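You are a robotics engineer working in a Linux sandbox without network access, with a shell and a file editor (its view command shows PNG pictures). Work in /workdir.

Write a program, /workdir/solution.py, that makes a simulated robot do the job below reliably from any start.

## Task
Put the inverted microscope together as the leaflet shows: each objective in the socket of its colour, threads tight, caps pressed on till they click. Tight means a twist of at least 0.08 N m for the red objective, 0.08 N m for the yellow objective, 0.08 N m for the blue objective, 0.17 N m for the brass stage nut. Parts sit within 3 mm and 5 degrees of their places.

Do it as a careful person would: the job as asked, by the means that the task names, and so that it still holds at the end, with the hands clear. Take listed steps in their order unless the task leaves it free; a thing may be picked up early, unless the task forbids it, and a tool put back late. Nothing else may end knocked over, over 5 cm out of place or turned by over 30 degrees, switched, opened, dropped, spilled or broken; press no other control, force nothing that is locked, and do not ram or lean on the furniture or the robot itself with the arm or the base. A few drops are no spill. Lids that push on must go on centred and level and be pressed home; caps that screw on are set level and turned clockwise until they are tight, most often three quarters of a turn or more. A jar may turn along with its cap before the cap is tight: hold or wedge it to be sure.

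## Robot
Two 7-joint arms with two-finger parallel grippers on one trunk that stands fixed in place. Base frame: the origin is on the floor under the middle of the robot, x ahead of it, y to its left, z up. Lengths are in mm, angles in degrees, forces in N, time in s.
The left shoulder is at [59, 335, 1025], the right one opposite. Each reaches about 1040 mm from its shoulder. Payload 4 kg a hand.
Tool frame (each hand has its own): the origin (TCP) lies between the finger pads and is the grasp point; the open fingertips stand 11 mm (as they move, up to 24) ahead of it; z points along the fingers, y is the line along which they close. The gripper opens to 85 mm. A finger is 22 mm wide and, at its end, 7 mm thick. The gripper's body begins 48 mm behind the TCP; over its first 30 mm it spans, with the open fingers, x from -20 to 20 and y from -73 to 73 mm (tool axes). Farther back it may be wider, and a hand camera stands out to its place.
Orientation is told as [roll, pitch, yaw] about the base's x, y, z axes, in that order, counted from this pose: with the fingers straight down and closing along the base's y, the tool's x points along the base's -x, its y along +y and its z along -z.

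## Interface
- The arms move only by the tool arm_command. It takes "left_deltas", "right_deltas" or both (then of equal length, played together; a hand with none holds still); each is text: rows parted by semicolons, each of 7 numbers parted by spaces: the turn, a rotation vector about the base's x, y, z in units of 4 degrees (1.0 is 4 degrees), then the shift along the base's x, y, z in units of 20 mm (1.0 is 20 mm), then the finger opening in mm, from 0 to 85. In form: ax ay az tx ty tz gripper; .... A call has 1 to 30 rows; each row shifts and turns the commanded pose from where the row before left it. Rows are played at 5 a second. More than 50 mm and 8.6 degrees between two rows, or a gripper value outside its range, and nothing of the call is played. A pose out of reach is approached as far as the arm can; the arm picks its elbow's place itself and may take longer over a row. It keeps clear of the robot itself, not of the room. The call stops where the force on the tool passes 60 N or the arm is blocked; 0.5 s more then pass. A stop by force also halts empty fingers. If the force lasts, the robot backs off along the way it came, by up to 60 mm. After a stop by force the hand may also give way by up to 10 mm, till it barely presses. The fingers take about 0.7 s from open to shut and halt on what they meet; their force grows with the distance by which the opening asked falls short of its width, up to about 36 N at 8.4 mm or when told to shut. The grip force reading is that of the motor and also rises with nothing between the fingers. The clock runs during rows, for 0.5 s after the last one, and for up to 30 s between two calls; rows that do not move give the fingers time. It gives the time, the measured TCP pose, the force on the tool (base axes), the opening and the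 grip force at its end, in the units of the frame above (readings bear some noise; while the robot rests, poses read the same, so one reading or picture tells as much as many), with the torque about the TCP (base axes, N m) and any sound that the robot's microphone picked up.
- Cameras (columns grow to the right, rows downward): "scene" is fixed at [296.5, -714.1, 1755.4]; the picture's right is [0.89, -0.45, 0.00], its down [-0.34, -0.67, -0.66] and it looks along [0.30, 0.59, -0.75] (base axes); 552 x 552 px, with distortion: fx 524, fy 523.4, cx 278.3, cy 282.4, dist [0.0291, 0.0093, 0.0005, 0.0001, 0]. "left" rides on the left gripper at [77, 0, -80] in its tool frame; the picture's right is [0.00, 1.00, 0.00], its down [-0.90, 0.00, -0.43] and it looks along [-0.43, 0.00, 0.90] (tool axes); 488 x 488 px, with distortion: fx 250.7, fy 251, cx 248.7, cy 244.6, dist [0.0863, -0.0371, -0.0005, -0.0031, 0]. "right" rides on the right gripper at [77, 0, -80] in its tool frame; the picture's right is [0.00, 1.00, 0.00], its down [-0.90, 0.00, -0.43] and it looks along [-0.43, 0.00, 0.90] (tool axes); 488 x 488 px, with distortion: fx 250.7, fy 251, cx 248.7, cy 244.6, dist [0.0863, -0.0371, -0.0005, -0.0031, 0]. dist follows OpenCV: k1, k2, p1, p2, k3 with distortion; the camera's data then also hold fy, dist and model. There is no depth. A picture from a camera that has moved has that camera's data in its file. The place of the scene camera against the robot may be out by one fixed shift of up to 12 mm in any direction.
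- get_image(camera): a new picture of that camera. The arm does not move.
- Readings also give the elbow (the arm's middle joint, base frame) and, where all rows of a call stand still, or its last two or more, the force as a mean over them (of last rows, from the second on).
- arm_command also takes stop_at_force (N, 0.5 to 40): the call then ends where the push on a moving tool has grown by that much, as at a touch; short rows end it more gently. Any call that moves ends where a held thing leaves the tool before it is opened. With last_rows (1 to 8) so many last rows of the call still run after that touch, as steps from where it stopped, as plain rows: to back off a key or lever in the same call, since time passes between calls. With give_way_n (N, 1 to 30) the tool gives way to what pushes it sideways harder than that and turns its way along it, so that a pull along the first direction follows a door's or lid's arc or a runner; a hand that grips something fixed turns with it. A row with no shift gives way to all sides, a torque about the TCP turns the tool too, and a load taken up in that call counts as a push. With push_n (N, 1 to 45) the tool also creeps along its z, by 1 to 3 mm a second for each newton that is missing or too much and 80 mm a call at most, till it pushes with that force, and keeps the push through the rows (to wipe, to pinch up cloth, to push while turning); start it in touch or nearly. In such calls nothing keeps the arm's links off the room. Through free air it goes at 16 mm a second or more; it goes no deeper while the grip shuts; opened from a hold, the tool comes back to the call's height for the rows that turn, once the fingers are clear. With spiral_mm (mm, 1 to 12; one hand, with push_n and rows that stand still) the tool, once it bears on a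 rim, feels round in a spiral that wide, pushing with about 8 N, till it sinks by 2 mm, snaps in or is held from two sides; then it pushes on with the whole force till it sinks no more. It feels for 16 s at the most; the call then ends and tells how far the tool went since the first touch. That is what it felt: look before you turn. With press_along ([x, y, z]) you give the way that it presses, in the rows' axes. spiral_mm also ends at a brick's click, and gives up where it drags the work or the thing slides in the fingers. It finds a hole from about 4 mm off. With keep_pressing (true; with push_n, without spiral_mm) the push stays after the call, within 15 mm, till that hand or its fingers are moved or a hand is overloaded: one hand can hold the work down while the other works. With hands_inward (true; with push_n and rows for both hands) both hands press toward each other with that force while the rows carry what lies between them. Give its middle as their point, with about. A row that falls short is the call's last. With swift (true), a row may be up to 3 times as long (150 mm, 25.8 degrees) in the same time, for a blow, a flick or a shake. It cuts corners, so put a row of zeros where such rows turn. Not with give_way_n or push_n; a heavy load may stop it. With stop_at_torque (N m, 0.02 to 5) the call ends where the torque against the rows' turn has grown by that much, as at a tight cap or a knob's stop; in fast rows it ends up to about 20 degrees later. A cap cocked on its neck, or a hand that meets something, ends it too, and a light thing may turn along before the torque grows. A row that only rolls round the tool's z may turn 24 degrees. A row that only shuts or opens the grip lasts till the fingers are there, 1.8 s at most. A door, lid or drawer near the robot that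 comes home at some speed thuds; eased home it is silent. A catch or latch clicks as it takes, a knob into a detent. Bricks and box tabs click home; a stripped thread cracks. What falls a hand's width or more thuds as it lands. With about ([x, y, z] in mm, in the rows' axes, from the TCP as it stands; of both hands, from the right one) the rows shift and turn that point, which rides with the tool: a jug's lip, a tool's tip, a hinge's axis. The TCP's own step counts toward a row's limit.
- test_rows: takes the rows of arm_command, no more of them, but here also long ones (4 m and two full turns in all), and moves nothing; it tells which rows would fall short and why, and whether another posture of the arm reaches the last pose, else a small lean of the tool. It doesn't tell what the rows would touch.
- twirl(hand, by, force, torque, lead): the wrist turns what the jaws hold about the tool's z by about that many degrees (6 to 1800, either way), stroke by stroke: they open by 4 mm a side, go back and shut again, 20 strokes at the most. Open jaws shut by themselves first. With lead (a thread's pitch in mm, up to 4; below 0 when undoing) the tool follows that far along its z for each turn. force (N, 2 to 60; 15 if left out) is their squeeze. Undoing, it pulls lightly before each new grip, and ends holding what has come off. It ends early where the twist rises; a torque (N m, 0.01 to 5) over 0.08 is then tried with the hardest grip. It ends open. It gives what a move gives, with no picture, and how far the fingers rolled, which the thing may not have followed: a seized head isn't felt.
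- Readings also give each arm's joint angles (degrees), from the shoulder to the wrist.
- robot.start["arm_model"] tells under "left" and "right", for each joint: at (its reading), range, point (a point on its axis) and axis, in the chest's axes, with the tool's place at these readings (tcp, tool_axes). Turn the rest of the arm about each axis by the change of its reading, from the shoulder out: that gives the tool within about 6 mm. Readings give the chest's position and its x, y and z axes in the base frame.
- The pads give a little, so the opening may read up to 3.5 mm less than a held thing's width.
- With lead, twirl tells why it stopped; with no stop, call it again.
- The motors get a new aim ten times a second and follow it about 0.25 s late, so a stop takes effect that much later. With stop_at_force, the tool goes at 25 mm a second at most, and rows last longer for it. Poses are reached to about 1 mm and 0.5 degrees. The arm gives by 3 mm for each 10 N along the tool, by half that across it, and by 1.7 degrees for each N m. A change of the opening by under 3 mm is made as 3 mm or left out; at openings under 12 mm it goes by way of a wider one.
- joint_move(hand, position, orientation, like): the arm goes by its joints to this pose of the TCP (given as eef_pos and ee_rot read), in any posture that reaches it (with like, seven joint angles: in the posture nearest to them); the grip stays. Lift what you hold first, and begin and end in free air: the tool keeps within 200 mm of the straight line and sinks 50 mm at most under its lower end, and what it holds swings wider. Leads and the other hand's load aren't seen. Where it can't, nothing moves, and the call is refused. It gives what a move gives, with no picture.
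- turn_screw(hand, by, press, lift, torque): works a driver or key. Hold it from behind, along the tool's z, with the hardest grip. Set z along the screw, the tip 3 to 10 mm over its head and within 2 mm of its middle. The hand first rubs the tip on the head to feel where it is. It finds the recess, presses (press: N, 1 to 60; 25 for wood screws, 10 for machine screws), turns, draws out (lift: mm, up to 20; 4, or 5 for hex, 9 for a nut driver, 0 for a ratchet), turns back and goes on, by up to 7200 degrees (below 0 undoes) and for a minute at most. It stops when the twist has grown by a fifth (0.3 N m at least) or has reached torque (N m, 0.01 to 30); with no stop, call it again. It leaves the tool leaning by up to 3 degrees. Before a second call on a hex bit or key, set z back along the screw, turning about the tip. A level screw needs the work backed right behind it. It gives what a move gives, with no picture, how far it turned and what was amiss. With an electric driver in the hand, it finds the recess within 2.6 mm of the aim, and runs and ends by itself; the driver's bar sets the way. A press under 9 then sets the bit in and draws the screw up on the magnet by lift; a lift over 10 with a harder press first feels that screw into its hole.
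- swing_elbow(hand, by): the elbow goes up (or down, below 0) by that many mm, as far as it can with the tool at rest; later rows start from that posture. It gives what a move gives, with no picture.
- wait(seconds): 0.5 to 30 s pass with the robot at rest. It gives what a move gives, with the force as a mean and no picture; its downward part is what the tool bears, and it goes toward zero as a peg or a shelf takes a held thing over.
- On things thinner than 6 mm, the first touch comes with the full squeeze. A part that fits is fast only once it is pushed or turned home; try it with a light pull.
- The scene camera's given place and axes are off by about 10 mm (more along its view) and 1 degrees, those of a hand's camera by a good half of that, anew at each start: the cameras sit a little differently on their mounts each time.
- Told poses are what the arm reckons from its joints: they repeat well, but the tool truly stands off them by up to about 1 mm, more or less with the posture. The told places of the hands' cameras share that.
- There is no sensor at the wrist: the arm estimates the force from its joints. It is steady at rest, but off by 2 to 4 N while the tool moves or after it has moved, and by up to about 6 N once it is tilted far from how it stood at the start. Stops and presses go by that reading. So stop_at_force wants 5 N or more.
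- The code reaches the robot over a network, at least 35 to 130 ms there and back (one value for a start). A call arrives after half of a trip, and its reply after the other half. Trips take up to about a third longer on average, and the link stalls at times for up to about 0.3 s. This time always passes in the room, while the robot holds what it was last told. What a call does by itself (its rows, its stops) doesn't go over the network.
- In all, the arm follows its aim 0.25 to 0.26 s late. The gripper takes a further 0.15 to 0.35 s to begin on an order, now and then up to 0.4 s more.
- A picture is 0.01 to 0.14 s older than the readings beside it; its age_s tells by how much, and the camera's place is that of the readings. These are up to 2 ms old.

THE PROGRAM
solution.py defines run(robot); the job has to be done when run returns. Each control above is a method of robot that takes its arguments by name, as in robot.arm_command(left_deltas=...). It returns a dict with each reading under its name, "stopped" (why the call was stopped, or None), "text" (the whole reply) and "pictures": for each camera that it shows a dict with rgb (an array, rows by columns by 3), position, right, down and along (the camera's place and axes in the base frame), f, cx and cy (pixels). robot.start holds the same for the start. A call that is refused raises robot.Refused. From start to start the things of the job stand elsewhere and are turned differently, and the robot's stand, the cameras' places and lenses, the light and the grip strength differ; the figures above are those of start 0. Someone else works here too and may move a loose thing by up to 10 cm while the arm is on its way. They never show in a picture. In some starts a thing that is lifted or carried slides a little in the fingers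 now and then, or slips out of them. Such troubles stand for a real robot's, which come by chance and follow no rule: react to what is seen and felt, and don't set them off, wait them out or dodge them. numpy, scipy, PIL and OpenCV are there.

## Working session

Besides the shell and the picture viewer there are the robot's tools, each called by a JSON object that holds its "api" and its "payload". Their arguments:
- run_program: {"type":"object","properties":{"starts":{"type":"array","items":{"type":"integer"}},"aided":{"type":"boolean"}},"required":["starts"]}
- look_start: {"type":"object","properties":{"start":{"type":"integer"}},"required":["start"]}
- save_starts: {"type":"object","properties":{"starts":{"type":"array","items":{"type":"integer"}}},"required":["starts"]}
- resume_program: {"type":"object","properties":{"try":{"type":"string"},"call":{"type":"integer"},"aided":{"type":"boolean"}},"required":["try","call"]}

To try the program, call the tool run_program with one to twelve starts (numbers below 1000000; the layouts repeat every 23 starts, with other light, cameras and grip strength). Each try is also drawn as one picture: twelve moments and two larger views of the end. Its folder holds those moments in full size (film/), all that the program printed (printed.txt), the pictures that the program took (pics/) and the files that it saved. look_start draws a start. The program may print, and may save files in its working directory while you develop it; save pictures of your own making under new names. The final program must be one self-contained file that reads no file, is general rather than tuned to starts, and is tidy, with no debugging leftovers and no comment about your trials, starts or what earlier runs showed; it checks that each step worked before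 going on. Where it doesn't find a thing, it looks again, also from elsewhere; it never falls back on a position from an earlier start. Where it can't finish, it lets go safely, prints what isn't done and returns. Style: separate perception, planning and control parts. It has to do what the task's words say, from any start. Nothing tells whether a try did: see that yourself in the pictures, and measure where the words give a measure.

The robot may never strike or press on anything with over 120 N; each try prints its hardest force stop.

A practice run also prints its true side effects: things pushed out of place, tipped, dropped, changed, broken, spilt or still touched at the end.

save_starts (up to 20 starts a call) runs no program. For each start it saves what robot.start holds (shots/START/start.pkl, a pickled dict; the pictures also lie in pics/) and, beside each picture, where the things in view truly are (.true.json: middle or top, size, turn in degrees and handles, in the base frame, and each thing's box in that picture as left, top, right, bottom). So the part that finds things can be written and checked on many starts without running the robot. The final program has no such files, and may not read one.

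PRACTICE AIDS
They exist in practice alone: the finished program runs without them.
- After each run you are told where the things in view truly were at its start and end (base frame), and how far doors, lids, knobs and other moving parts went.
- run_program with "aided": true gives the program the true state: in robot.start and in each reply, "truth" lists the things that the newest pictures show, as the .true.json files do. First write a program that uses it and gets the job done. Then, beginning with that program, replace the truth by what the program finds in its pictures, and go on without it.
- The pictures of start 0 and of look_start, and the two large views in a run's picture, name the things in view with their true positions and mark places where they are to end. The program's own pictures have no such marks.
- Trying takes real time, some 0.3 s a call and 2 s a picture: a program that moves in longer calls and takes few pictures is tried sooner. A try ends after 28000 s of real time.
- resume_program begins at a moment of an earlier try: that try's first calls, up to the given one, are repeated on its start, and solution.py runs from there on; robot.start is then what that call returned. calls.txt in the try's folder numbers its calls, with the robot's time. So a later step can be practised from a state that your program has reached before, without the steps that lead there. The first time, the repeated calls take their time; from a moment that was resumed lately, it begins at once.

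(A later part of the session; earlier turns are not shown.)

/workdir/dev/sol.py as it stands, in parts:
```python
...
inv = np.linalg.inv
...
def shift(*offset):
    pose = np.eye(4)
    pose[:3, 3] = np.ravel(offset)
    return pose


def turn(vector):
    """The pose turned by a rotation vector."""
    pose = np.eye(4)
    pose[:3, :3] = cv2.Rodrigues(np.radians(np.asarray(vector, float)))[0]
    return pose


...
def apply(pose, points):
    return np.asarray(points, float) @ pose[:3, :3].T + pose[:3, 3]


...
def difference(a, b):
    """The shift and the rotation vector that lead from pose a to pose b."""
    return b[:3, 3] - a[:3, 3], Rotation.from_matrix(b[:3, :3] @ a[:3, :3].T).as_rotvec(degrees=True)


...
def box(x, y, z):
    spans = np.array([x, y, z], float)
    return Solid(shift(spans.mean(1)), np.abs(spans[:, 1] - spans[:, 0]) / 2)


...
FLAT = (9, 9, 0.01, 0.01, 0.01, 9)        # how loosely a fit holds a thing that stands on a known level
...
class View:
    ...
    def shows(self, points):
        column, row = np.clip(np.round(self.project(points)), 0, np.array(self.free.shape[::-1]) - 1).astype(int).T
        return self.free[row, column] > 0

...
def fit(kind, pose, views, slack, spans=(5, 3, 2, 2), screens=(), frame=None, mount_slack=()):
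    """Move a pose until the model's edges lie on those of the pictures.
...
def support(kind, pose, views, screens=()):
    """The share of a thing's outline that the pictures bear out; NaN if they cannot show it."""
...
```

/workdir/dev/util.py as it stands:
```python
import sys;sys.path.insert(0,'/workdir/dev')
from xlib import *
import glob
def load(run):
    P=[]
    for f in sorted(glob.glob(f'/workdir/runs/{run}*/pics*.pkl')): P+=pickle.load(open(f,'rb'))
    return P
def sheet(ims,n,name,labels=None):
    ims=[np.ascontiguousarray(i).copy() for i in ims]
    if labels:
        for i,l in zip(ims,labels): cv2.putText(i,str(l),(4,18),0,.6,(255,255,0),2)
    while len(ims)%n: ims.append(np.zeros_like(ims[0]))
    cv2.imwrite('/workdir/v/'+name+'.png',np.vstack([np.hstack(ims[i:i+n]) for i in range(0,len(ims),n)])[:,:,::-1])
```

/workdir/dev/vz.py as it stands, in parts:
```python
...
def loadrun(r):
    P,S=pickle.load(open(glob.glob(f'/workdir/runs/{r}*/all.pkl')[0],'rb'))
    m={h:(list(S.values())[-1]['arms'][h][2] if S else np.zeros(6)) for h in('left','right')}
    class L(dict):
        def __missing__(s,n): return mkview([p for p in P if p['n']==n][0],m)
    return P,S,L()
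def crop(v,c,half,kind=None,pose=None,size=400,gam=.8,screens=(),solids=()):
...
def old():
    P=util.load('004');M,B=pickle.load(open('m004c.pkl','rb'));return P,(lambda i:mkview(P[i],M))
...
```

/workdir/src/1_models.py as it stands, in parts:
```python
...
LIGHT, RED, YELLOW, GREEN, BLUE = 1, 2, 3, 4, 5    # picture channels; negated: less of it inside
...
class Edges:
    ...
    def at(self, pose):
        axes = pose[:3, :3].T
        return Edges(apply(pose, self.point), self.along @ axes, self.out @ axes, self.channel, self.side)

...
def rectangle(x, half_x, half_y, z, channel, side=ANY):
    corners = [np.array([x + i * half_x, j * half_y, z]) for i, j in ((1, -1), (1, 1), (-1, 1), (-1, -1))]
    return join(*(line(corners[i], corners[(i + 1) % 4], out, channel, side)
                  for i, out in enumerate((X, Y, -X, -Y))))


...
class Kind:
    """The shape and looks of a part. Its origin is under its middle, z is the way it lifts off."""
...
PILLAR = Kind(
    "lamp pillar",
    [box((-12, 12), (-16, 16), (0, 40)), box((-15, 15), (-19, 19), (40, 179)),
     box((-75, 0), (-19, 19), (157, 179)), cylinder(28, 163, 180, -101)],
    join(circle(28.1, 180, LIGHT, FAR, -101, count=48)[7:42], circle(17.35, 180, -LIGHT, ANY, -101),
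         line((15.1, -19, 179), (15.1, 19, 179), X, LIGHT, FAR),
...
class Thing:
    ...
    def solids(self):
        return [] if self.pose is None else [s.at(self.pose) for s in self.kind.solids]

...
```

```bash
cd /workdir && for s in 0 2; do echo "#### $s"; sed '/== 15/,$d' runs/013_start$s/printed.txt | grep -v 'parent nudged\|False -\?0\.\|close look 1.00' | cut -c1-190; done
```

```text
#### 0
   found lamp pillar 0.72 [ 790.3  -194.53  904.07] 2.73
mounts [array([ 1.54,  1.1 ,  3.35,  0.66, -0.14, -0.08]), array([ 8.64,  3.42, 16.44,  0.55, -0.34, -0.2 ])] [652.91  -3.13 899.93] -9.164248553297622
== 0 black socket stopper call 44 t 78.0 real 104
   plan right 10.00 40.85 30.84 0
   width 22.80 22.50
   held [-0.29 -0.94  0.94] [-0.29  0.2  -0.05] 0.68
   in hand 0.56 [-0.24  0.02  0.95] [-0.    0.03 -0.  ] [ 0.39 -0.01 -0.82] [0.   0.11 0.  ] 0.39
   insert -0.10
   off [-0.15  0.56  1.19] [-0.39 -0.11  0.01]
   press -0.20 9.20 False
     ! 61 {'heard': 'snap'}
   press -1.10 18.50 True
   inspect 0.54 [0.44 0.72 0.  ] [-0.  0.  0.]
   TRUTH [621.0, 2.0, 982.0] [973.0, 992.0] tilt 0 yaw -105.0 mine [622.5    3.18 981.93] 972.4
== 1 red objective call 65 t 141.0 real 152
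   plan left 15.00 50.84 40.88 80
   width 22.30 23
   held [-0.56  0.41  0.32] [-0.07 -0.3  -0.13] 0.97
   in hand 0.23 [ 0.25  0.04 -0.6 ] [ 0.   -0.33  0.  ] [-0.03 -0.04 -0.15] [-0.   -0.04 -0.  ] 0.81
   insert -0.91
   off [ 0.25 -0.66  2.09] [-0.    0.01 -0.19]
   stroke 320.90 66.30 True 0.14
   stroke 1027.52 43.70 True 0.16
   stroke 1071.22 9.57 True -0.03
   stroke 1080.79 6.53 True -0.09
   inspect 1.00 [-0.06 -0.87  0.  ] [-0.  0. -0.]
   TRUTH [659.0, 29.0, 989.0] [973.0, 1005.0] tilt 0 yaw -98.0 mine [658.25  28.42 988.83] 972.4
== 2 yellow objective call 112 t 283.5 real 282
   plan right 15.00 50.84 70.83 80
   width 22.30 23
   held [-0.5  -0.02 -0.94] [-0.02  0.    0.06] 0.78
   in hand 1.45 [ 0.3   0.05 -0.1 ] [0.   0.43 0.  ] [-0.42  0.01  1.29] [ 0.   -0.18  0.  ] 0.87
   insert -2.16
   off [-0.18  0.33  0.87] [ 0.27 -0.19  0.06]
   stroke 480.39 20.00 True 0.11
   stroke 1060.09 22.37 True -0.08
   stroke 1082.47 21.55 True -0.02
   stroke 1104.01 5.07 True -0.25
   inspect 1.00 [-0.14 -0.06 -0.  ] [-0.  0. -0.]
   TRUTH [687.0, -8.0, 993.0] [973.0, 1014.0] tilt 0 yaw -71.0 mine [687.33  -8.04 993.34] 972.4
== 3 blue objective call 163 t 432.8 real 416
   plan left 15.00 0.84 10.85 90
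   width 22.30 23
   held [0.64 0.49 0.3 ] [0.01 0.   0.35] 1.00
   in hand 0.58 [ 0.3   0.02 -0.63] [ 0.   -0.21  0.  ] [-1.08 -0.04  1.27] [-0.   -0.52 -0.  ] 0.73
   insert -2.16
   off [-0.15 -0.62  0.85] [ 0.11 -0.05  0.17]
   stroke 360.53 77.07 True 0.07
   stroke 707.93 67.17 True 0.13
   stroke 1044.98 25.20 True -0.01
   stroke 1070.18 11.90 True -0.02
   stroke 1082.08 17.87 True 0.01
   inspect 1.00 [ 0.07 -0.12  0.  ] [ 0.  0. -0.]
   TRUTH [649.0, -36.0, 997.0] [973.0, 1021.0] tilt 0 yaw -84.0 mine [647.78 -36.   996.83] 972.4
== 4 stage plate call 209 t 574.8 real 549
   plan left 25.00 -106.01 -99.21 0
   close look 0.98 [680.19 238.73 914.13] 164.18
   width 10.10 9.90
   held [ 0.79  0.75 -0.98] [ 0.  0. -0.] 0.99
   in hand 2.27 [-0.14  0.04 -0.09] [-0.04  0.22  0.04] [-0.13 -0.    1.46] [-0.02 -0.24 -0.03] 0.97
   insert -1.22
   off [ 0.44  0.86 -0.81] [ 0.16 -0.53 -0.17]
   inspect 0.97 [0.48 0.82 0.  ] [-0.   -0.   -0.24]
   TRUTH [686.0, -8.0, 1039.0] [1028.0, 1050.0] tilt 0 yaw -99.0 mine [ 686.06   -7.53 1038.69] 1027.9
== 5 brass stage nut call 225 t 600.7 real 574
   plan left 30.00 70.83 10.85 90
   width 24.50 24.50
   held [ 0.33  0.05 -0.65] [ 0.16  0.   -0.12] 0.97
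   in hand 0.61 [-0.21  0.03  0.3 ] [ 0.   0.2 -0. ] [-0.65 -0.01  1.37] [0.  0.4 0. ] 0.97
   insert 0.19
   off [-0.2  -0.26  6.22] [-0.12 -0.31  0.03]
   stroke 0 60.80 True 0.13
   stroke 240.20 57.10 True 0.15
   stroke 297.30 67.05 True 0.14
   stroke 454.50 75.50 True 0.35
   stroke 620.20 90.15 True 0.28
   stroke 710.35 62.15 True 0.12
   stroke 772.50 69.40 True 0.18
   stroke 841.90 53.40 True 0.31
   stroke 985.39 61.40 True 0.19
   stroke 1046.79 71.80 True 0.13
   stroke 1118.59 58.90 True 0.29
   stroke 1177.49 48.30 True 0.20
   stroke 1225.79 89.30 True 0.30
   stroke 1315.09 82.75 True 0.29
   stroke 1397.84 55.40 True 0.12
   stroke 1453.24 44.00 True -0.01
   stroke 1497.24 89.95 True 0.35
   stroke 1676.94 82.85 True 0.18
   stroke 1849.84 52.10 True 0.08
   stroke 1901.94 77.35 True 0.22
   stroke 1979.29 64.45 True 0.25
   stroke 2133.39 34.80 True -0.11
   stroke 2168.18 13.60 True 0.03
   stroke 2181.78 44.00 True -0.01
   stroke 2225.78 14.15 True -0.04
   stroke 2239.93 12.40 True -0.21
   inspect 1.00 [ 0.  -0.3 -0. ] [-0.    0.    0.01]
   TRUTH [675.0, -77.0, 1044.0] [1036.0, 1052.0] tilt 0 yaw -167.0 mine [ 674.45  -77.89 1043.64] 1035.6
== 6 brass stage nut call 311 t 858.3 real 831
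   plan left 20.00 10.83 20.81 90
   width 24.70 24.50
   held [ 0.17 -0.23 -0.35] [-0.05  0.1  -0.13] 0.94
   in hand 1.71 [-0.26  0.06  0.3 ] [-0.    0.36 -0.  ] [ 0.77 -0.04  0.09] [ 0.   -0.37  0.  ] 0.56
   insert 0.39
   off [0.56 0.48 6.43] [ 0.2  -0.26  0.3 ]
   stroke 450.30 89.94 True 0.21
   stroke 900.33 85.14 True 0.13
   stroke 985.47 63.50 True 0.20
   stroke 1588.89 88.20 True 0.06
   stroke 1677.09 89.66 True 0.17
   stroke 2127.91 51.89 True -0.15
   stroke 2179.80 0.10 True 0.04
   stroke 2179.90 25.86 True -0.14
   inspect 1.00 [-0.43 -0.21 -0.  ] [-0.   -0.    0.01]
   TRUTH [698.0, 61.0, 1044.0] [1036.0, 1052.0] tilt 0 yaw -110.0 mine [ 696.45   60.26 1043.65] 1035.6
== 7 blue dish ring call 379 t 1078.1 real 1034
   plan left 20.00 0.85 -29.40 0
   width 51.10 52
   held [-0.45  0.05  0.08] [ 0.18 -0.2   0.04] 1.00
   in hand 0.32 [ 0.08  0.03 -0.16] [-0.    0.09 -0.  ] [-0.62  0.    0.73] [-0.   -0.37 -0.  ] 0.94
   insert -0.01
   press -0.10 10.70 False
   press -0.30 17.70 False
   press -0.80 19.90 False
   off [ 0.04 -0.37 -0.87] [-0.5  -1.08  0.25]
   inspect 1.00 [-0.08 -0.36 -0.  ] [-0.   -0.    0.03]
   TRUTH [687.0, -8.0, 1039.0] [1031.0, 1047.0] tilt 0 yaw -130.0 mine [ 685.83   -7.93 1038.74] 1031.0
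== 8 pink culture dish call 399 t 1108.4 real 1071
   plan left 20.00 -9.18 -29.33 0
   close look 0.71 [800.56 293.91 899.93] -9.19
   width 35.50 36
   held [ 0.48  0.18 -0.32] [ 0.    0.1  -0.01] 0.82
   in hand 0.08 [ 0.15  0.04 -0.02] [-0.01  0.03 -0.  ] [ 0.19  0.   -0.18] [-0.   0.1 -0. ] 0.89
   insert -0.21
   off [ 0.14 -0.79 -0.2 ] [-0.05 -0.08  0.11]
   inspect 0.71 [-0.34 -0.68 -0.  ] [0. 0. 0.]
   TRUTH [687.0, -9.0, 1049.0] [1043.0, 1056.0] tilt 0 yaw -111.0 mine [ 685.47   -8.6  1049.54] 1043.0
== 9 binocular head call 414 t 1131.5 real 1094
   plan left 10.00 -87.45 -99.22 0
   close look 0.87 [ 549.11 -156.79  900.06] 2.69
   width 55.90 56
   held [-0.14  0.88 -0.02] [0.   0.   0.02] 0.72
   in hand 1.60 [-0.71  0.02  0.44] [-0.    0.33  0.02] [ 1.9   0.02 -1.04] [-0.02  1.27  0.05] 0.86
   insert 2.23
     ! 431 {'the left tool went since the first touch': [0.7, -0.2, -0.1]}
   after spiral 1.53
   press -0.30 11.90 False
   press -0.50 24.70 False
   off [ 0.09 -1.06  1.03] [-0.84  0.26 -0.02]
   inspect 0.80 [ 0.21  0.3  -0.  ] [ 0.   -0.   -1.02]
   TRUTH [532.0, 17.0, 1037.0] [996.0, 1077.0] tilt 0 yaw -100.0 mine [ 546.55   14.42 1036.37] 995.9
== 10 eyepiece call 437 t 1182.5 real 1147
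   plan right 10.00 0.88 32.09 0
   width 30.50 30.50
   held [-0.59  0.56 -0.33] [ 0.03  0.   -0.16] 1.00
   in hand 0.82 [-0.15  0.03 -0.58] [ 0.01 -0.63  0.  ] [ 1.72 -0.09 -0.77] [-0.02  0.79 -0.  ] 0.98
   insert 2.28
     ! 458 {'the right tool went since the first touch': [0.5, 0.1, -0.7]}
   after spiral 1.32
   press -0.33 19.77 False
   off [0.21 0.83 1.38] [ 1.14 -0.46 -0.64]
   inspect 1.00 [-0.68  0.   -0.57] [ 0.01 -0.   -0.01]
   TRUTH [503.0, 53.0, 1071.0] [1037.0, 1105.0] tilt 40 yaw -68.0 mine [ 504.12   53.63 1069.57] 1049.8
== 11 eyepiece call 463 t 1242.9 real 1209
   plan right 10.00 0.88 32.49 0
   width 30.70 30.50
   held [ 0.01 -0.01  0.38] [-0.02  0.2   0.13] 1.00
   in hand 0.49 [-1.22  0.05 -0.11] [ 0.02 -1.36  0.  ] [-1.23  0.    0.67] [-0.   -0.43 -0.  ] 0.82
   insert 1.04
   press -0.29 13.04 False
   press -0.73 23.99 False
   off [0.41 0.23 0.87] [ 0.34 -0.59  0.05]
   inspect 1.00 [-0.45 -0.75 -0.27] [ 0.01 -0.   -0.01]
   TRUTH [493.0, -8.0, 1071.0] [1037.0, 1105.0] tilt 40 yaw -56.0 mine [ 493.79   -8.33 1069.87] 1050.1
== 12 red cap call 484 t 1275.7 real 1244
   plan right 10.00 10.87 20.40 0
   width 29.30 30
   held [-0.49  0.32 -0.34] [-0.21 -0.1   0.03] 1.00
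   in hand 0.70 [-0.    0.02 -0.06] [-0.   -0.03 -0.  ] [0.33 0.   0.05] [-0.    0.02 -0.  ] 1.00
   insert -0.23
   off [ 0.99 -0.09  0.97] [-0.05 -0.13 -0.13]
   press -0.20 10.20 False
   press -0.20 9.70 False
   press -0.50 20.00 False
     ! 511 {'heard': 'snap'}
   press -1.50 27.70 True
   inspect 1.00 [1.09 0.05 0.  ] [-0.  0.  0.]
== 13 grey eyecup call 516 t 1320.0 real 1301
   plan right 10.00 0.85 32.47 0
   close look 0.98 [ 512.95 -371.72  900.06] -9.14
   width 31.90 35
   held [-0.32 -0.25 -0.05] [ 0.01  0.2  -0.06] 0.84
   in hand 7.81 [-0.39 -0.01  0.45] [-0.   -0.05 -0.  ] [ 3.02 -0.    0.89] [ 0.   -0.27  0.  ] 0.19
   insert -11.97
   off [ 6.63 -1.36 -8.37] [-0.09 -0.11  0.06]
   press -4.55 7.95 False
   press -4.74 19.74 False
   press -5.01 29.96 False
   press -5.12 40.78 False
   press -5.08 51.71 False
   SETBACK it did not click
     ! 544 {'heard': 'thud'}
     ! 545 {'heard': 'thud, thud'}
== 14 grey eyecup call 546 t 1365.6 real 1349
   plan right 10.00 0.86 32.66 0
   width 32.40 35
   held [-0.2   0.45  0.08] [ 0.23  0.   -0.16] 0.98
   in hand 6.01 [-0.64 -0.02  0.99] [-0.   -0.21 -0.  ] [2.74 0.02 0.25] [0.   0.01 0.  ] 0.16
   insert -12.55
   off [ 7.2  -2.1  -8.56] [0.06 0.07 0.05]
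   press -4.94 11.00 False
   press -5.02 22.00 False
   press -5.29 35.57 False
   press -5.43 47.73 False
   press -5.49 55.89 False
   SETBACK it did not click
     ! 577 {'heard': 'thud'}
     ! 578 {'heard': 'thud'}
#### 2
   found binocular head 0.84 [562.42  -7.08 900.03] 17.42
   found lamp pillar 0.81 [788.29  49.43 904.04] 6.59
mounts [array([ 1.83, -1.77, -3.54, -0.36,  0.05, -0.2 ]), array([-1.19, -3.15, -6.12, -0.3 , -0.45, -0.37])] [633.34 209.59 900.02] 11.032521347288382
== 0 black socket stopper call 44 t 78.7 real 97
   plan left 10.00 -28.96 -18.97 0
   width 22.90 22.50
   held [-0.37 -0.08  0.43] [0.19 0.2  0.06] 0.98
   in hand 0.80 [-0.48  0.02  0.79] [-0.   -0.21 -0.  ] [ 1.01 -0.03 -0.59] [0.  0.3 0. ] 0.60
   insert 0.73
   off [1.05 0.03 2.03] [-0.18  0.06  0.07]
   press -0.20 10.90 False
     ! 59 {'heard': 'snap'}
   press -1.40 20.70 True
   inspect 0.56 [ 0.61 -1.51  0.  ] [0. 0. 0.]
   TRUTH [601.0, 203.0, 982.0] [973.0, 992.0] tilt 0 yaw -70.0 mine [601.57 201.91 982.01] 972.5
== 1 red objective call 63 t 132.7 real 139
   plan left 10.00 61.04 101.04 110
   width 22.30 23
   held [-1.43  0.16 -0.53] [-0.03 -0.1   0.16] 0.99
   in hand 0.58 [ 0.14  0.06 -0.56] [ 0.01 -0.51  0.  ] [0.04 0.   0.69] [-0.    0.51 -0.  ] 0.97
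   insert -1.01
   off [-0.    0.03  1.99] [ 0.04 -0.19 -0.04]
   stroke 993.57 75.70 True -0.03
   stroke 1069.27 22.94 True -0.02
   stroke 1092.20 65.90 True -0.02
   stroke 1158.10 5.10 True 0.03
   stroke 1163.20 7.72 True 0.07
   inspect 1.00 [ 0.32 -0.04  0.  ] [-0. -0.  0.]
   TRUTH [627.0, 242.0, 989.0] [973.0, 1005.0] tilt 0 yaw -34.0 mine [627.54 242.12 988.92] 972.5
== 2 yellow objective call 109 t 265.4 real 265
   plan left 10.00 1.04 1.05 120
   width 22.30 23
   held [0.06 0.45 0.34] [-0.09  0.   -0.04] 1.00
   in hand 0.24 [ 0.45  0.02 -0.75] [ 0.01 -0.14  0.  ] [-0.48  0.03  0.27] [ 0.  -0.2  0. ] 1.00
   insert -0.91
   off [ 0.49 -0.11  2.09] [ 0.   -0.09  0.04]
   stroke 959.06 118.85 True -0.15
   stroke 1077.92 3.90 True -0.18
   stroke 1081.82 7.10 True -0.12
   inspect 1.00 [-0.12 -0.14 -0.  ] [ 0.  0. -0.]
   TRUTH [666.0, 216.0, 993.0] [973.0, 1014.0] tilt 0 yaw -72.0 mine [665.79 215.67 993.42] 972.5
== 3 blue objective call 146 t 381.4 real 370
   plan left 10.00 21.04 20.99 120
   width 22.30 23
   held [-0.4   0.38 -0.24] [ 0.29 -0.1   0.06] 0.99
   in hand 0.56 [ 0.18  0.02 -0.74] [ 0.01 -0.41  0.  ] [ 0.11 -0.03 -0.02] [-0.   -0.35 -0.  ] 1.00
   insert -0.81
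   off [ 0.29 -0.24  2.2 ] [ 0.04 -0.09  0.14]
   stroke 958.99 113.82 True -0.26
   stroke 1072.81 12.14 True -0.04
   stroke 1084.94 9.24 True -0.09
   inspect 1.00 [ 0.16 -0.12  0.  ] [-0.  0.  0.]
   TRUTH [640.0, 177.0, 997.0] [973.0, 1021.0] tilt 0 yaw -75.0 mine [640.06 177.03 996.92] 972.5
== 4 stage plate call 184 t 499.8 real 478
   plan left 10.00 -82.03 -78.99 0
   width 9.90 9.90
   held [-0.04  0.09 -0.48] [ 0.09 -0.3   0.06] 0.98
   in hand 2.65 [ 0.05  0.09 -0.43] [-0.01  0.02  0.01] [ 0.14 -0.02  1.76] [-0.04 -0.26  0.01] 0.83
   insert -1.06
   off [ 0.62 -0.34 -0.85] [ 0.2  -0.21  0.03]
   inspect 0.95 [-0.03  0.33  0.  ] [ 0.   -0.   -0.12]
   TRUTH [666.0, 216.0, 1039.0] [1028.0, 1050.0] tilt 0 yaw -79.0 mine [ 665.81  216.27 1038.78] 1028.0
== 5 brass stage nut call 200 t 524.7 real 503
   plan left 10.00 1.04 41.05 110
   width 24.80 24.50
   held [ 0.52  0.85 -0.02] [0.04 0.1  0.35] 1.00
   in hand 0.73 [-0.14  0.02  0.48] [0.   0.33 0.  ] [ 0.43 -0.01 -0.03] [-0.  -0.1 -0. ] 0.60
   insert 0.50
   off [0.92 0.26 6.51] [ 0.06 -0.06 -0.09]
   stroke 2101.30 75.62 True -0.26
   stroke 2176.92 10.80 True -0.21
   stroke 2187.72 12.20 True -0.20
   inspect 1.00 [-0.12  0.29 -0.  ] [ 0.   -0.    0.01]
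   TRUTH [679.0, 147.0, 1044.0] [1036.0, 1052.0] tilt 0 yaw -46.0 mine [ 679.4   147.4  1043.73] 1035.7
== 6 brass stage nut call 258 t 738.3 real 710
   plan left 10.00 31.03 11.03 120
   width 24.80 24.50
   held [ 0.3   0.35 -0.77] [-0.03  0.2   0.16] 1.00
   in hand 1.13 [-0.27  0.06  0.47] [0.  0.4 0. ] [ 0.51 -0.06  0.25] [-0.    0.11 -0.  ] 0.65
   insert 0.32
   off [0.46 0.3  6.35] [ 0.07 -0.39 -0.02]
   stroke 2162.48 2.44 True -0.14
   stroke 2164.92 8.64 True -0.12
   stroke 2173.55 8.92 True -0.30
   inspect 1.00 [ 0.32 -0.14  0.  ] [ 0.   -0.    0.01]
   TRUTH [652.0, 285.0, 1044.0] [1036.0, 1052.0] tilt 0 yaw -104.0 mine [ 652.76  284.39 1043.73] 1035.7
== 7 blue dish ring call 314 t 944.1 real 917
   plan left 10.00 21.03 -9.08 0
   width 51.50 52
   held [0.06 0.68 0.26] [-0.21  0.1   0.06] 0.89
   in hand 0.29 [ 0.61  0.03 -0.54] [-0.    0.01 -0.  ] [-0.71 -0.02  0.57] [ 0.   -1.13  0.  ] 0.94
   insert -0.31
   press -0.10 9.10 False
   press -1.60 16.70 False
   press -1.60 22.40 False
   off [ 1.35 -0.62 -1.74] [-0.37 -1.04 -0.15]
   inspect 0.98 [ 1.07 -0.21  0.  ] [-0.   -0.    0.02]
   TRUTH [666.0, 217.0, 1039.0] [1031.0, 1047.0] tilt 0 yaw -117.0 mine [ 666.72  216.04 1038.83] 1031.1
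== 8 pink culture dish call 334 t 975.6 real 961
   plan left 10.00 11.03 -9.04 0
   close look 0.84 [709.8  520.71 900.02] 11.02
   width 36.00 36
   held [ 0.57  0.29 -0.46] [-0.28  0.1  -0.12] 0.98
   in hand 0.53 [0.22 0.03 0.05] [-0.01  0.72 -0.  ] [-0.61  0.01  0.37] [-0.   -0.05  0.  ] 0.89
   insert 0.10
   off [-0.23  0.13  0.1 ] [-0.02 -0.09  0.05]
   inspect 0.71 [-0.41 -0.05 -0.  ] [-0.  0.  0.]
   TRUTH [666.0, 216.0, 1049.0] [1043.0, 1056.0] tilt 0 yaw -120.0 mine [ 666.3   216.02 1049.63] 1043.1
== 9 binocular head call 350 t 1000.8 real 985
   plan left 10.00 -72.59 -78.95 0
   close look 0.84 [563.46  -7.02 900.03] 17.62
   width 56.10 56
   held [0.13 0.7  0.37] [-0.08 -0.1  -0.11] 0.74
   in hand 2.03 [-0.39  0.03  0.28] [-0.   -0.09  0.03] [ 1.65  0.05 -1.57] [ 0.03  0.93 -0.05] 0.68
   insert 9.78
     ! 363 {'the left tool went since the first touch': [-0.1, -0.4, -0.3]}
   after spiral 1.68
   press -0.30 12.40 False
   press -0.80 24.90 False
   off [-1.03 -0.56  0.89] [ 0.6  -0.09  0.15]
   inspect 0.88 [-0.92  0.03 -0.  ] [ 0.   -0.   -0.12]
   TRUTH [511.0, 187.0, 1037.0] [996.0, 1077.0] tilt 0 yaw -79.0 mine [ 526.53  188.93 1036.46] 996.0
== 10 eyepiece call 369 t 1045.9 real 1031
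   plan right 10.00 21.04 53.22 0
   width 30.40 30.50
   held [ 0.27  0.97 -0.15] [ 0.    0.3  -0.03] 1.00
   in hand 0.84 [ 0.41  0.01 -0.85] [ 0.  -0.4  0. ] [-0.05  0.02 -0.54] [ 0.01 -0.09  0.  ] 0.92
   insert 0.65
   press -0.10 10.71 False
   press -0.23 21.94 False
   off [0.17 0.3  0.76] [ 0.11 -0.4  -0.11]
   inspect 1.00 [0.05 0.33 0.09] [ 0.01  0.   -0.01]
   TRUTH [472.0, 211.0, 1071.0] [1038.0, 1103.0] tilt 40 yaw -65.0 mine [ 472.68  210.13 1070.31] 1050.5
== 11 eyepiece call 392 t 1086.6 real 1065
   plan right 10.00 21.04 40.39 0
   width 30.70 30.50
   held [-0.56  0.72  0.33] [0.17 0.   0.17] 1.00
   in hand 0.61 [ 0.42  0.07 -0.82] [ 0.02 -0.3   0.  ] [-0.21  0.04  0.25] [ 0.01 -0.3   0.  ] 0.94
   insert 20.11
     ! 405 {'the right tool went since the first touch': [12.3, 2.2, -15.9], 'stopped in row 2 (right hand)': 'it sank and bears again, or is held from two sides; the commanded pose is now t
   after spiral 0.27
   press -0.06 13.48 False
   press -0.35 22.63 False
   off [ 0.58 -0.27  0.48] [ 0.13 -0.72 -0.11]
   inspect 1.00 [ 0.12 -0.71 -0.01] [ 0.01  0.   -0.01]
   TRUTH [484.0, 150.0, 1071.0] [1039.0, 1102.0] tilt 40 yaw -87.0 mine [ 484.62  148.25 1070.21] 1050.4
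== 12 red cap call 411 t 1118.1 real 1101
   plan left 10.00 -38.98 -18.95 0
   width 29.40 30
   held [-0.1  -0.65 -0.35] [0.19 0.   0.08] 0.94
   in hand 0.25 [-0.17  0.02  0.29] [-0.    0.03 -0.  ] [ 0.68  0.   -0.81] [-0.   -0.05 -0.  ] 0.94
   insert 7.94
     ! 425 {'the left tool went since the first touch': [0.5, -0.2, -7.9], 'stopped in row 2 (left hand)': 'it sank and bears again, or is held from two sides; the commanded pose is now the 
   after spiral -0.86
   off [ 1.32 -0.26  0.36] [-0.04 -0.4  -0.04]
   press -0.50 13.60 False
   press -0.30 11.40 False
   press -0.50 22.80 False
     ! 435 {'heard': 'snap'}
   press -1.70 31.50 True
   inspect 1.00 [ 1.07 -0.46  0.  ] [-0.    0.    0.01]
== 13 grey eyecup call 440 t 1167.5 real 1164
   plan right 10.00 21.01 53.23 0
   close look 0.98 [ 553.69 -164.81  900.03] 11.02
   width 31.90 35
   held [-0.47  0.22  0.8 ] [ 0.   -0.3  -0.02] 0.78
   in hand 7.52 [ 0.12  0.01 -0.13] [-0.   0.1 -0. ] [ 2.82 -0.01  2.06] [ 0.   -0.32  0.  ] 0.31
   insert -12.14
   off [ 6.16  1.12 -9.02] [ 0.01 -0.11 -0.14]
   press -4.89 5.19 False
   press -4.97 15.74 False
   press -5.26 26.57 False
   press -5.39 39.06 False
   press -5.40 49.16 False
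   press -5.41 54.55 False
   SETBACK it did not click
     ! 472 {'heard': 'thud'}
     ! 473 {'heard': 'thud'}
== 14 grey eyecup call 474 t 1218.3 real 1218
   plan right 10.00 11.02 40.46 0
   width 32.50 35
   held [-0.12  0.64 -0.36] [-0.03 -0.4   0.17] 0.79
     ! 483 {'heard': 'thud, thud, thud, thud'}
   in hand 6.53 [-0.81 -0.01  1.03] [-0.   -0.06 -0.  ] [3.34 0.01 0.55] [ 0.   -0.67  0.  ] 0.31
   insert -12.45
   off [ 6.86  1.69 -8.77] [-0.21 -0.06  0.1 ]
   press -4.99 2.06 False
   press -5.00 16.96 False
   press -5.14 28.28 False
   press -7.02 39.61 False
     ! 499 {'stopped in row 4 (right hand)': 'the force on the tool passed its limit at 60 N (the readings are from after the stop); the commanded pose is now the measured one'}
   press -5.33 6.21 False
     ! 500 {'stopped in row 4 (right hand)': 'the held thing left the tool; the commanded pose is now the measured one'}
   press -14.96 -0.30 False
     ! 502 {'stopped in row 5 (right hand)': 'the held thing left the tool; the commanded pose is now the measured one'}
   SETBACK the right arm was stopped: stopped in row 5 (right hand): the held thing left the tool; the commanded pose is now the measured one
```

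```bash
cd /workdir/dev && sed -n '/== 13/,/== 14/p' ../runs/013_start0/log.txt | head -16 | cut -c1-230; cat > t10.py <<'E'
from vz import *
ims=[]
P,S,V=loadrun('013_start0');N=[p['n'] for p in P if p['tag'][:2]=='13'];print(N)
ims+=[V[n].p['rgb'] for n in N[:3]]
P,S,V=loadrun('013_start0');N=[p['n'] for p in P if p['tag'][:2]=='15'];print(N)
ims+=[V[n].p['rgb'] for n in N[:3]]
P,S,V=loadrun('013_start2');N=[p['n'] for p in P if p['tag'][:2]=='15'];print(N)
ims+=[V[n].p['rgb'] for n in N[:3]]
sheet(ims,3,'a')
E
python t10.py
```

```text
== 13 grey eyecup
517 1325.6 r 16  [504.2,-372.1,985.2] [0.0,9.8,-179.1] F [-0.1,2.4,-1.5] T [-0.22,0.15,0.04] w 50.9 0.1 q [-22,16,-20,100,6,54,0] 
518 picture right
519 1327.1 r 4  [509.6,-371.7,950.0] [0.0,9.8,-179.0] F [-0.4,0.7,-0.5] T [-0.11,0.02,0.05] w 50.9 0.1 q [-21,20,-19,103,8,48,0] 
520 1328.9 r 6 {'stop_at_force': 8} [510.1,-371.9,926.8] [0.0,9.8,-179.0] F [0.5,0.7,-0.3] T [0.06,0.29,-0.01] w 50.9 0.0 q [-20,21,-19,105,9,44,-1] 
521 1330.8 r 1  [510.1,-371.8,926.9] [0.0,9.8,-179.2] F [-0.2,-0.2,0.3] T [0.04,0.15,0.11] w 31.9 1.3 q [-20,21,-19,105,9,44,-1] 
522 picture right
523 1332.2 r 4  [510.4,-371.7,951.3] [0.0,9.8,-179.2] F [0.3,-0.7,-3.3] T [0.23,0.06,0.05] w 31.7 0.0 q [-21,20,-19,103,8,48,0] 
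524 1338.5 r 27  [451.0,61.7,1131.6] [25.8,42.9,-148.0] F [-0.7,2.1,-1.0] T [-0.05,-0.05,-0.08] w 31.7 0.0 q [33,27,-53,86,71,83,-76] 
525 1339.6 r 3  [461.4,59.0,1116.7] [25.8,43.0,-148.0] F [-1.6,2.3,-0.3] T [-0.07,0.06,0.09] w 31.7 0.0 q [32,28,-53,88,72,81,-77] 
526 picture right
527 1340.7 r 2  [463.2,57.2,1109.9] [26.3,43.2,-147.3] F [-1.9,2.0,-0.3] T [-0.08,-0.1,-0.01] w 31.7 0.0 q [32,28,-52,89,73,80,-78] 
528 1343.1 r 9 {'stop_at_force': 6} [476.3,54.9,1094.1] [26.2,43.1,-147.4] F [-1.1,1.3,0.7] T [0.0,0.16,0.01] w 31.7 0.1 q [31,29,-51,90,74,78,-79] 
529 1343.8 r 1  [476.4,55.0,1093.4] [26.2,43.1,-147.4] F [-1.2,1.4,0.8] T [0.02,0.13,0.03] w 31.7 0.0 q [31,29,-51,91,74,78,-79] 
530 1345.0 r 1  [476.4,55.0,1093.4] [26.2,43.1,-147.4] F [-1.3,1.4,0.9] T [0.03,0.12,0.03] w 44.4 0.1 q [31,29,-51,91,74,78,-79] 
531 1346.4 r 4  [463.0,58.3,1109.3] [26.2,43.2,-147.4] F [1.7,1.8,-2.7] T [0.04,0.01,0.03] w 44.4 0.0 q [32,28,-52,89,72,80,-78] 
[518, 522, 526, 543, 546]
[581, 585, 589, 602]
[509, 513, 517, 527]
```

View /workdir/v/a.png

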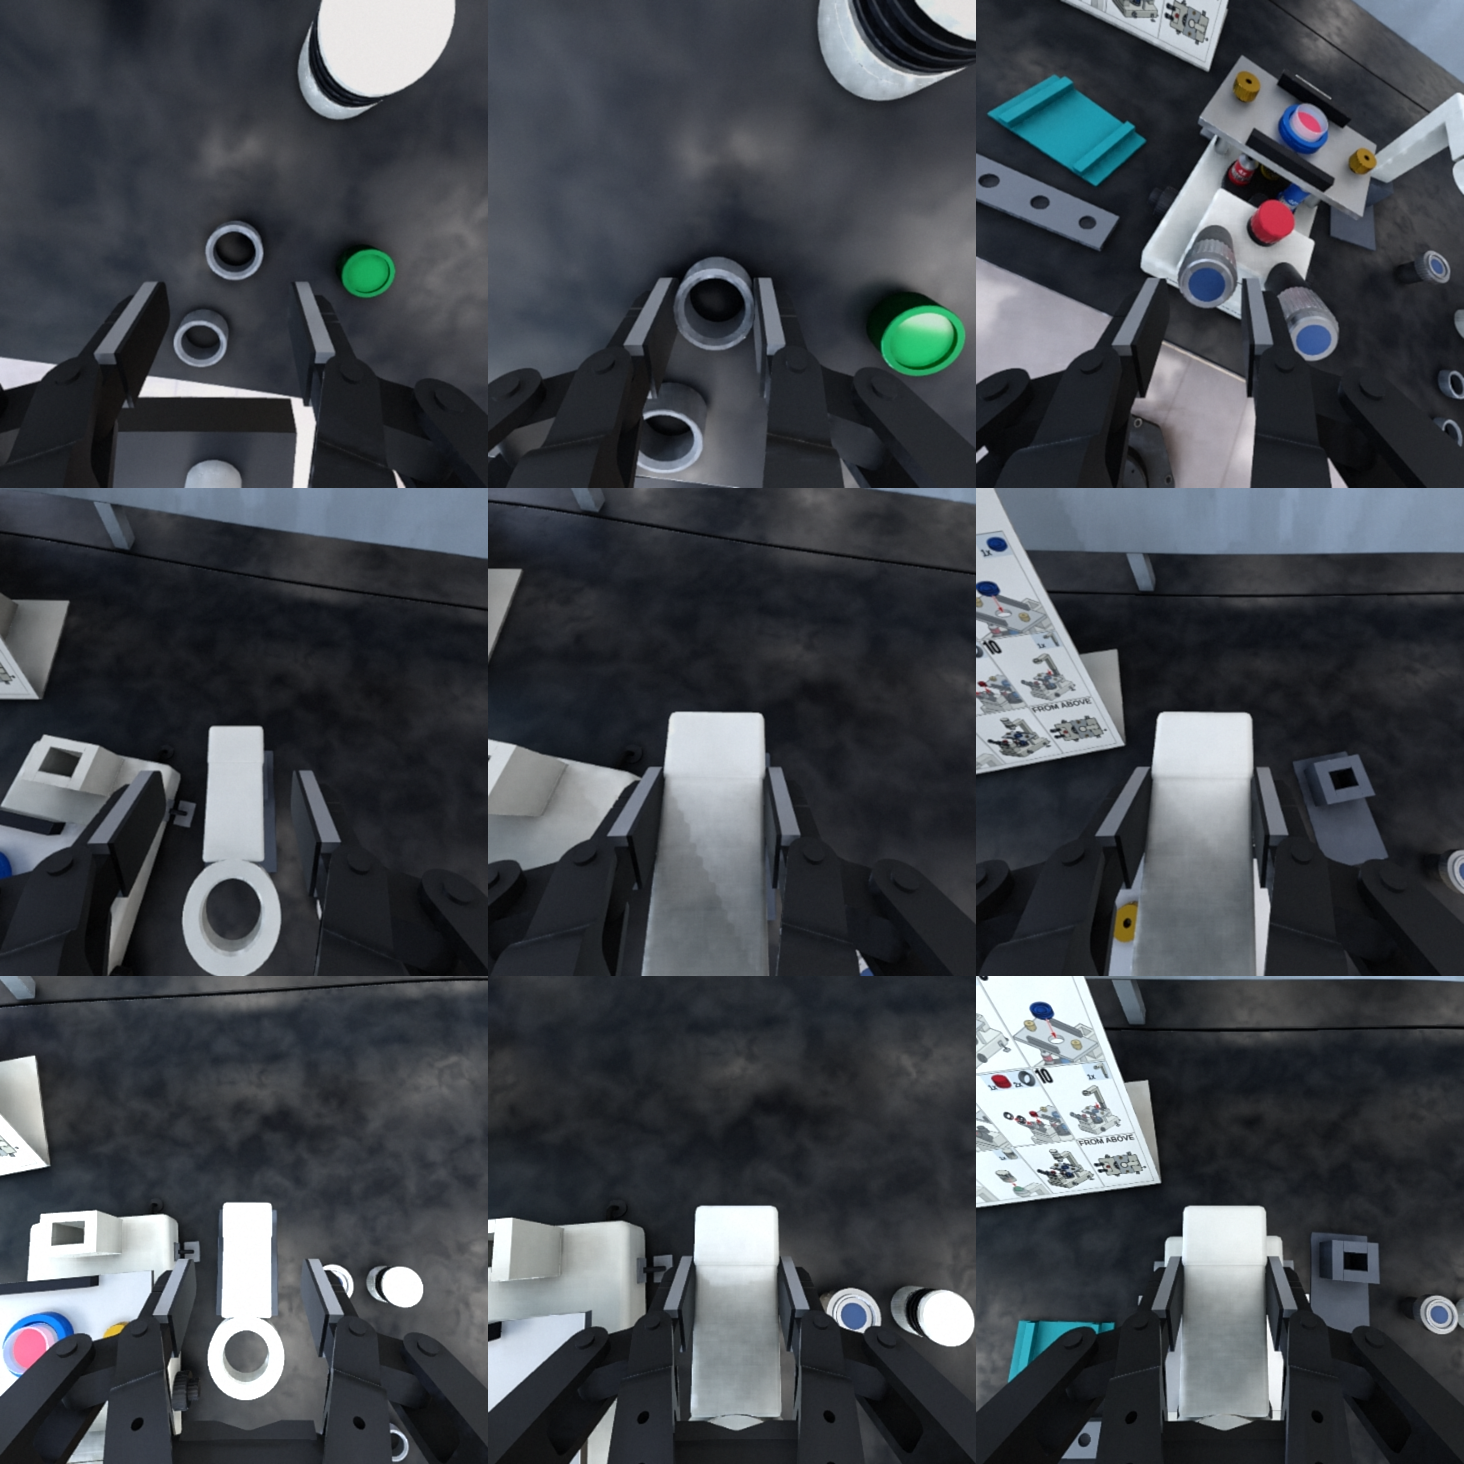

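```bash
cd /workdir/dev && cat > t10.py <<'E'
from vz import *
L=pickle.load(open('layouts.pkl','rb'))
for s in (0,1,2,3):
    print([{k:v for k,v in t.items() if k!='box'} for t in L[s][2] if t['name'] in ('lamp pillar',)+(('grey eyecup','condenser','green filter') if s==0 else ())])
H=Kind('h',[box((-22,22),(-26,26),(0,44))],rectangle(0,12.2,16.2,44,-LIGHT),symmetry=2)
ims=[]
for r in('013_start0','013_start2'):
    P,S,V=loadrun(r);N=[p['n'] for p in P if p['tag'][:2] in('15','16','17','18')]
    p=fit(PILLAR,S[15]['things'][16][0],[V[N[0]]],FLAT);vs=[V[n] for n in N[2:]];vs=[v for v in vs if v.shows(apply(p,[(0,0,44)]))[0]]
    h=fit(H,p,vs,(9,9,9,.01,.01,9));print(r,p[:3,3],(inv(p)@h)[:3,3],difference(p,h)[1],[round(float(support(H,h,[v])),2) for v in vs])
    ims+=[crop(v,apply(h,(0,0,44)),50,H,h,300) for v in vs[:3]]
P,V=old();p=shift(790.8,-194.5,904)@turn(3*Z)
vs=[V(i) for i in range(25,58)];vs=[v for v in vs if v.shows(apply(p,[(0,0,44),(0,0,180)])).all()];print(len(vs))
p=fit(PILLAR,p,vs,FLAT)
ims+=[crop(v,apply(p,(-10,0,110)),120,PILLAR,p,450,solids=[PILLAR.solids[1].at(p)]) for v in vs[:8]]
sheet(ims[:6],6,'b');sheet(ims[6:],4,'a')
E
python t10.py
```

```text
[{'name': 'lamp pillar', 'centre': [734.0, -197.0, 994.0], 'size': [56.0, 144.0, 179.0], 'yaw': -87.0, 'tilt': 1, 'foot_top_z': [904.0, 1085.0]}, {'name': 'condenser', 'centre': [663.0, -305.0, 928.0], 'size': [50.0, 50.0, 56.0], 'yaw': -88.0, 'tilt': 0, 'foot_top_z': [900.0, 956.0]}, {'name': 'green filter', 'centre': [500.0, -455.0, 906.0], 'size': [32.0, 32.0, 13.0], 'yaw': -124.0, 'tilt': 0, 'foot_top_z': [900.0, 913.0]}, {'name': 'grey eyecup', 'centre': [512.0, -371.0, 908.0], 'size': [35.0, 35.0, 15.0], 'yaw': -91.0, 'tilt': 0, 'foot_top_z': [900.0, 915.0]}]
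[{'name': 'lamp pillar', 'centre': [795.0, -86.0, 994.0], 'size': [56.0, 144.0, 179.0], 'yaw': -59.0, 'tilt': 1, 'foot_top_z': [904.0, 1085.0]}]
[{'name': 'lamp pillar', 'centre': [733.0, 44.0, 994.0], 'size': [56.0, 144.0, 179.0], 'yaw': -84.0, 'tilt': 1, 'foot_top_z': [904.0, 1085.0]}]
[{'name': 'lamp pillar', 'centre': [726.0, -153.0, 994.0], 'size': [56.0, 144.0, 179.0], 'yaw': -109.0, 'tilt': 1, 'foot_top_z': [904.0, 1085.0]}]
013_start0 [ 790.82 -194.53  904.07] [ 1.64 -0.7   3.09] [ 0.    0.   -0.12] [1.0, 1.0, 0.19, 0.0, 1.0, 1.0, 1.0, 1.0, 1.0, 1.0]
013_start2 [789.21  49.21 904.04] [1.02 1.28 6.07] [ 0.    0.   -0.04] [1.0, 1.0, 1.0, 1.0, 1.0, 1.0, 1.0, 1.0, 1.0]
9
```

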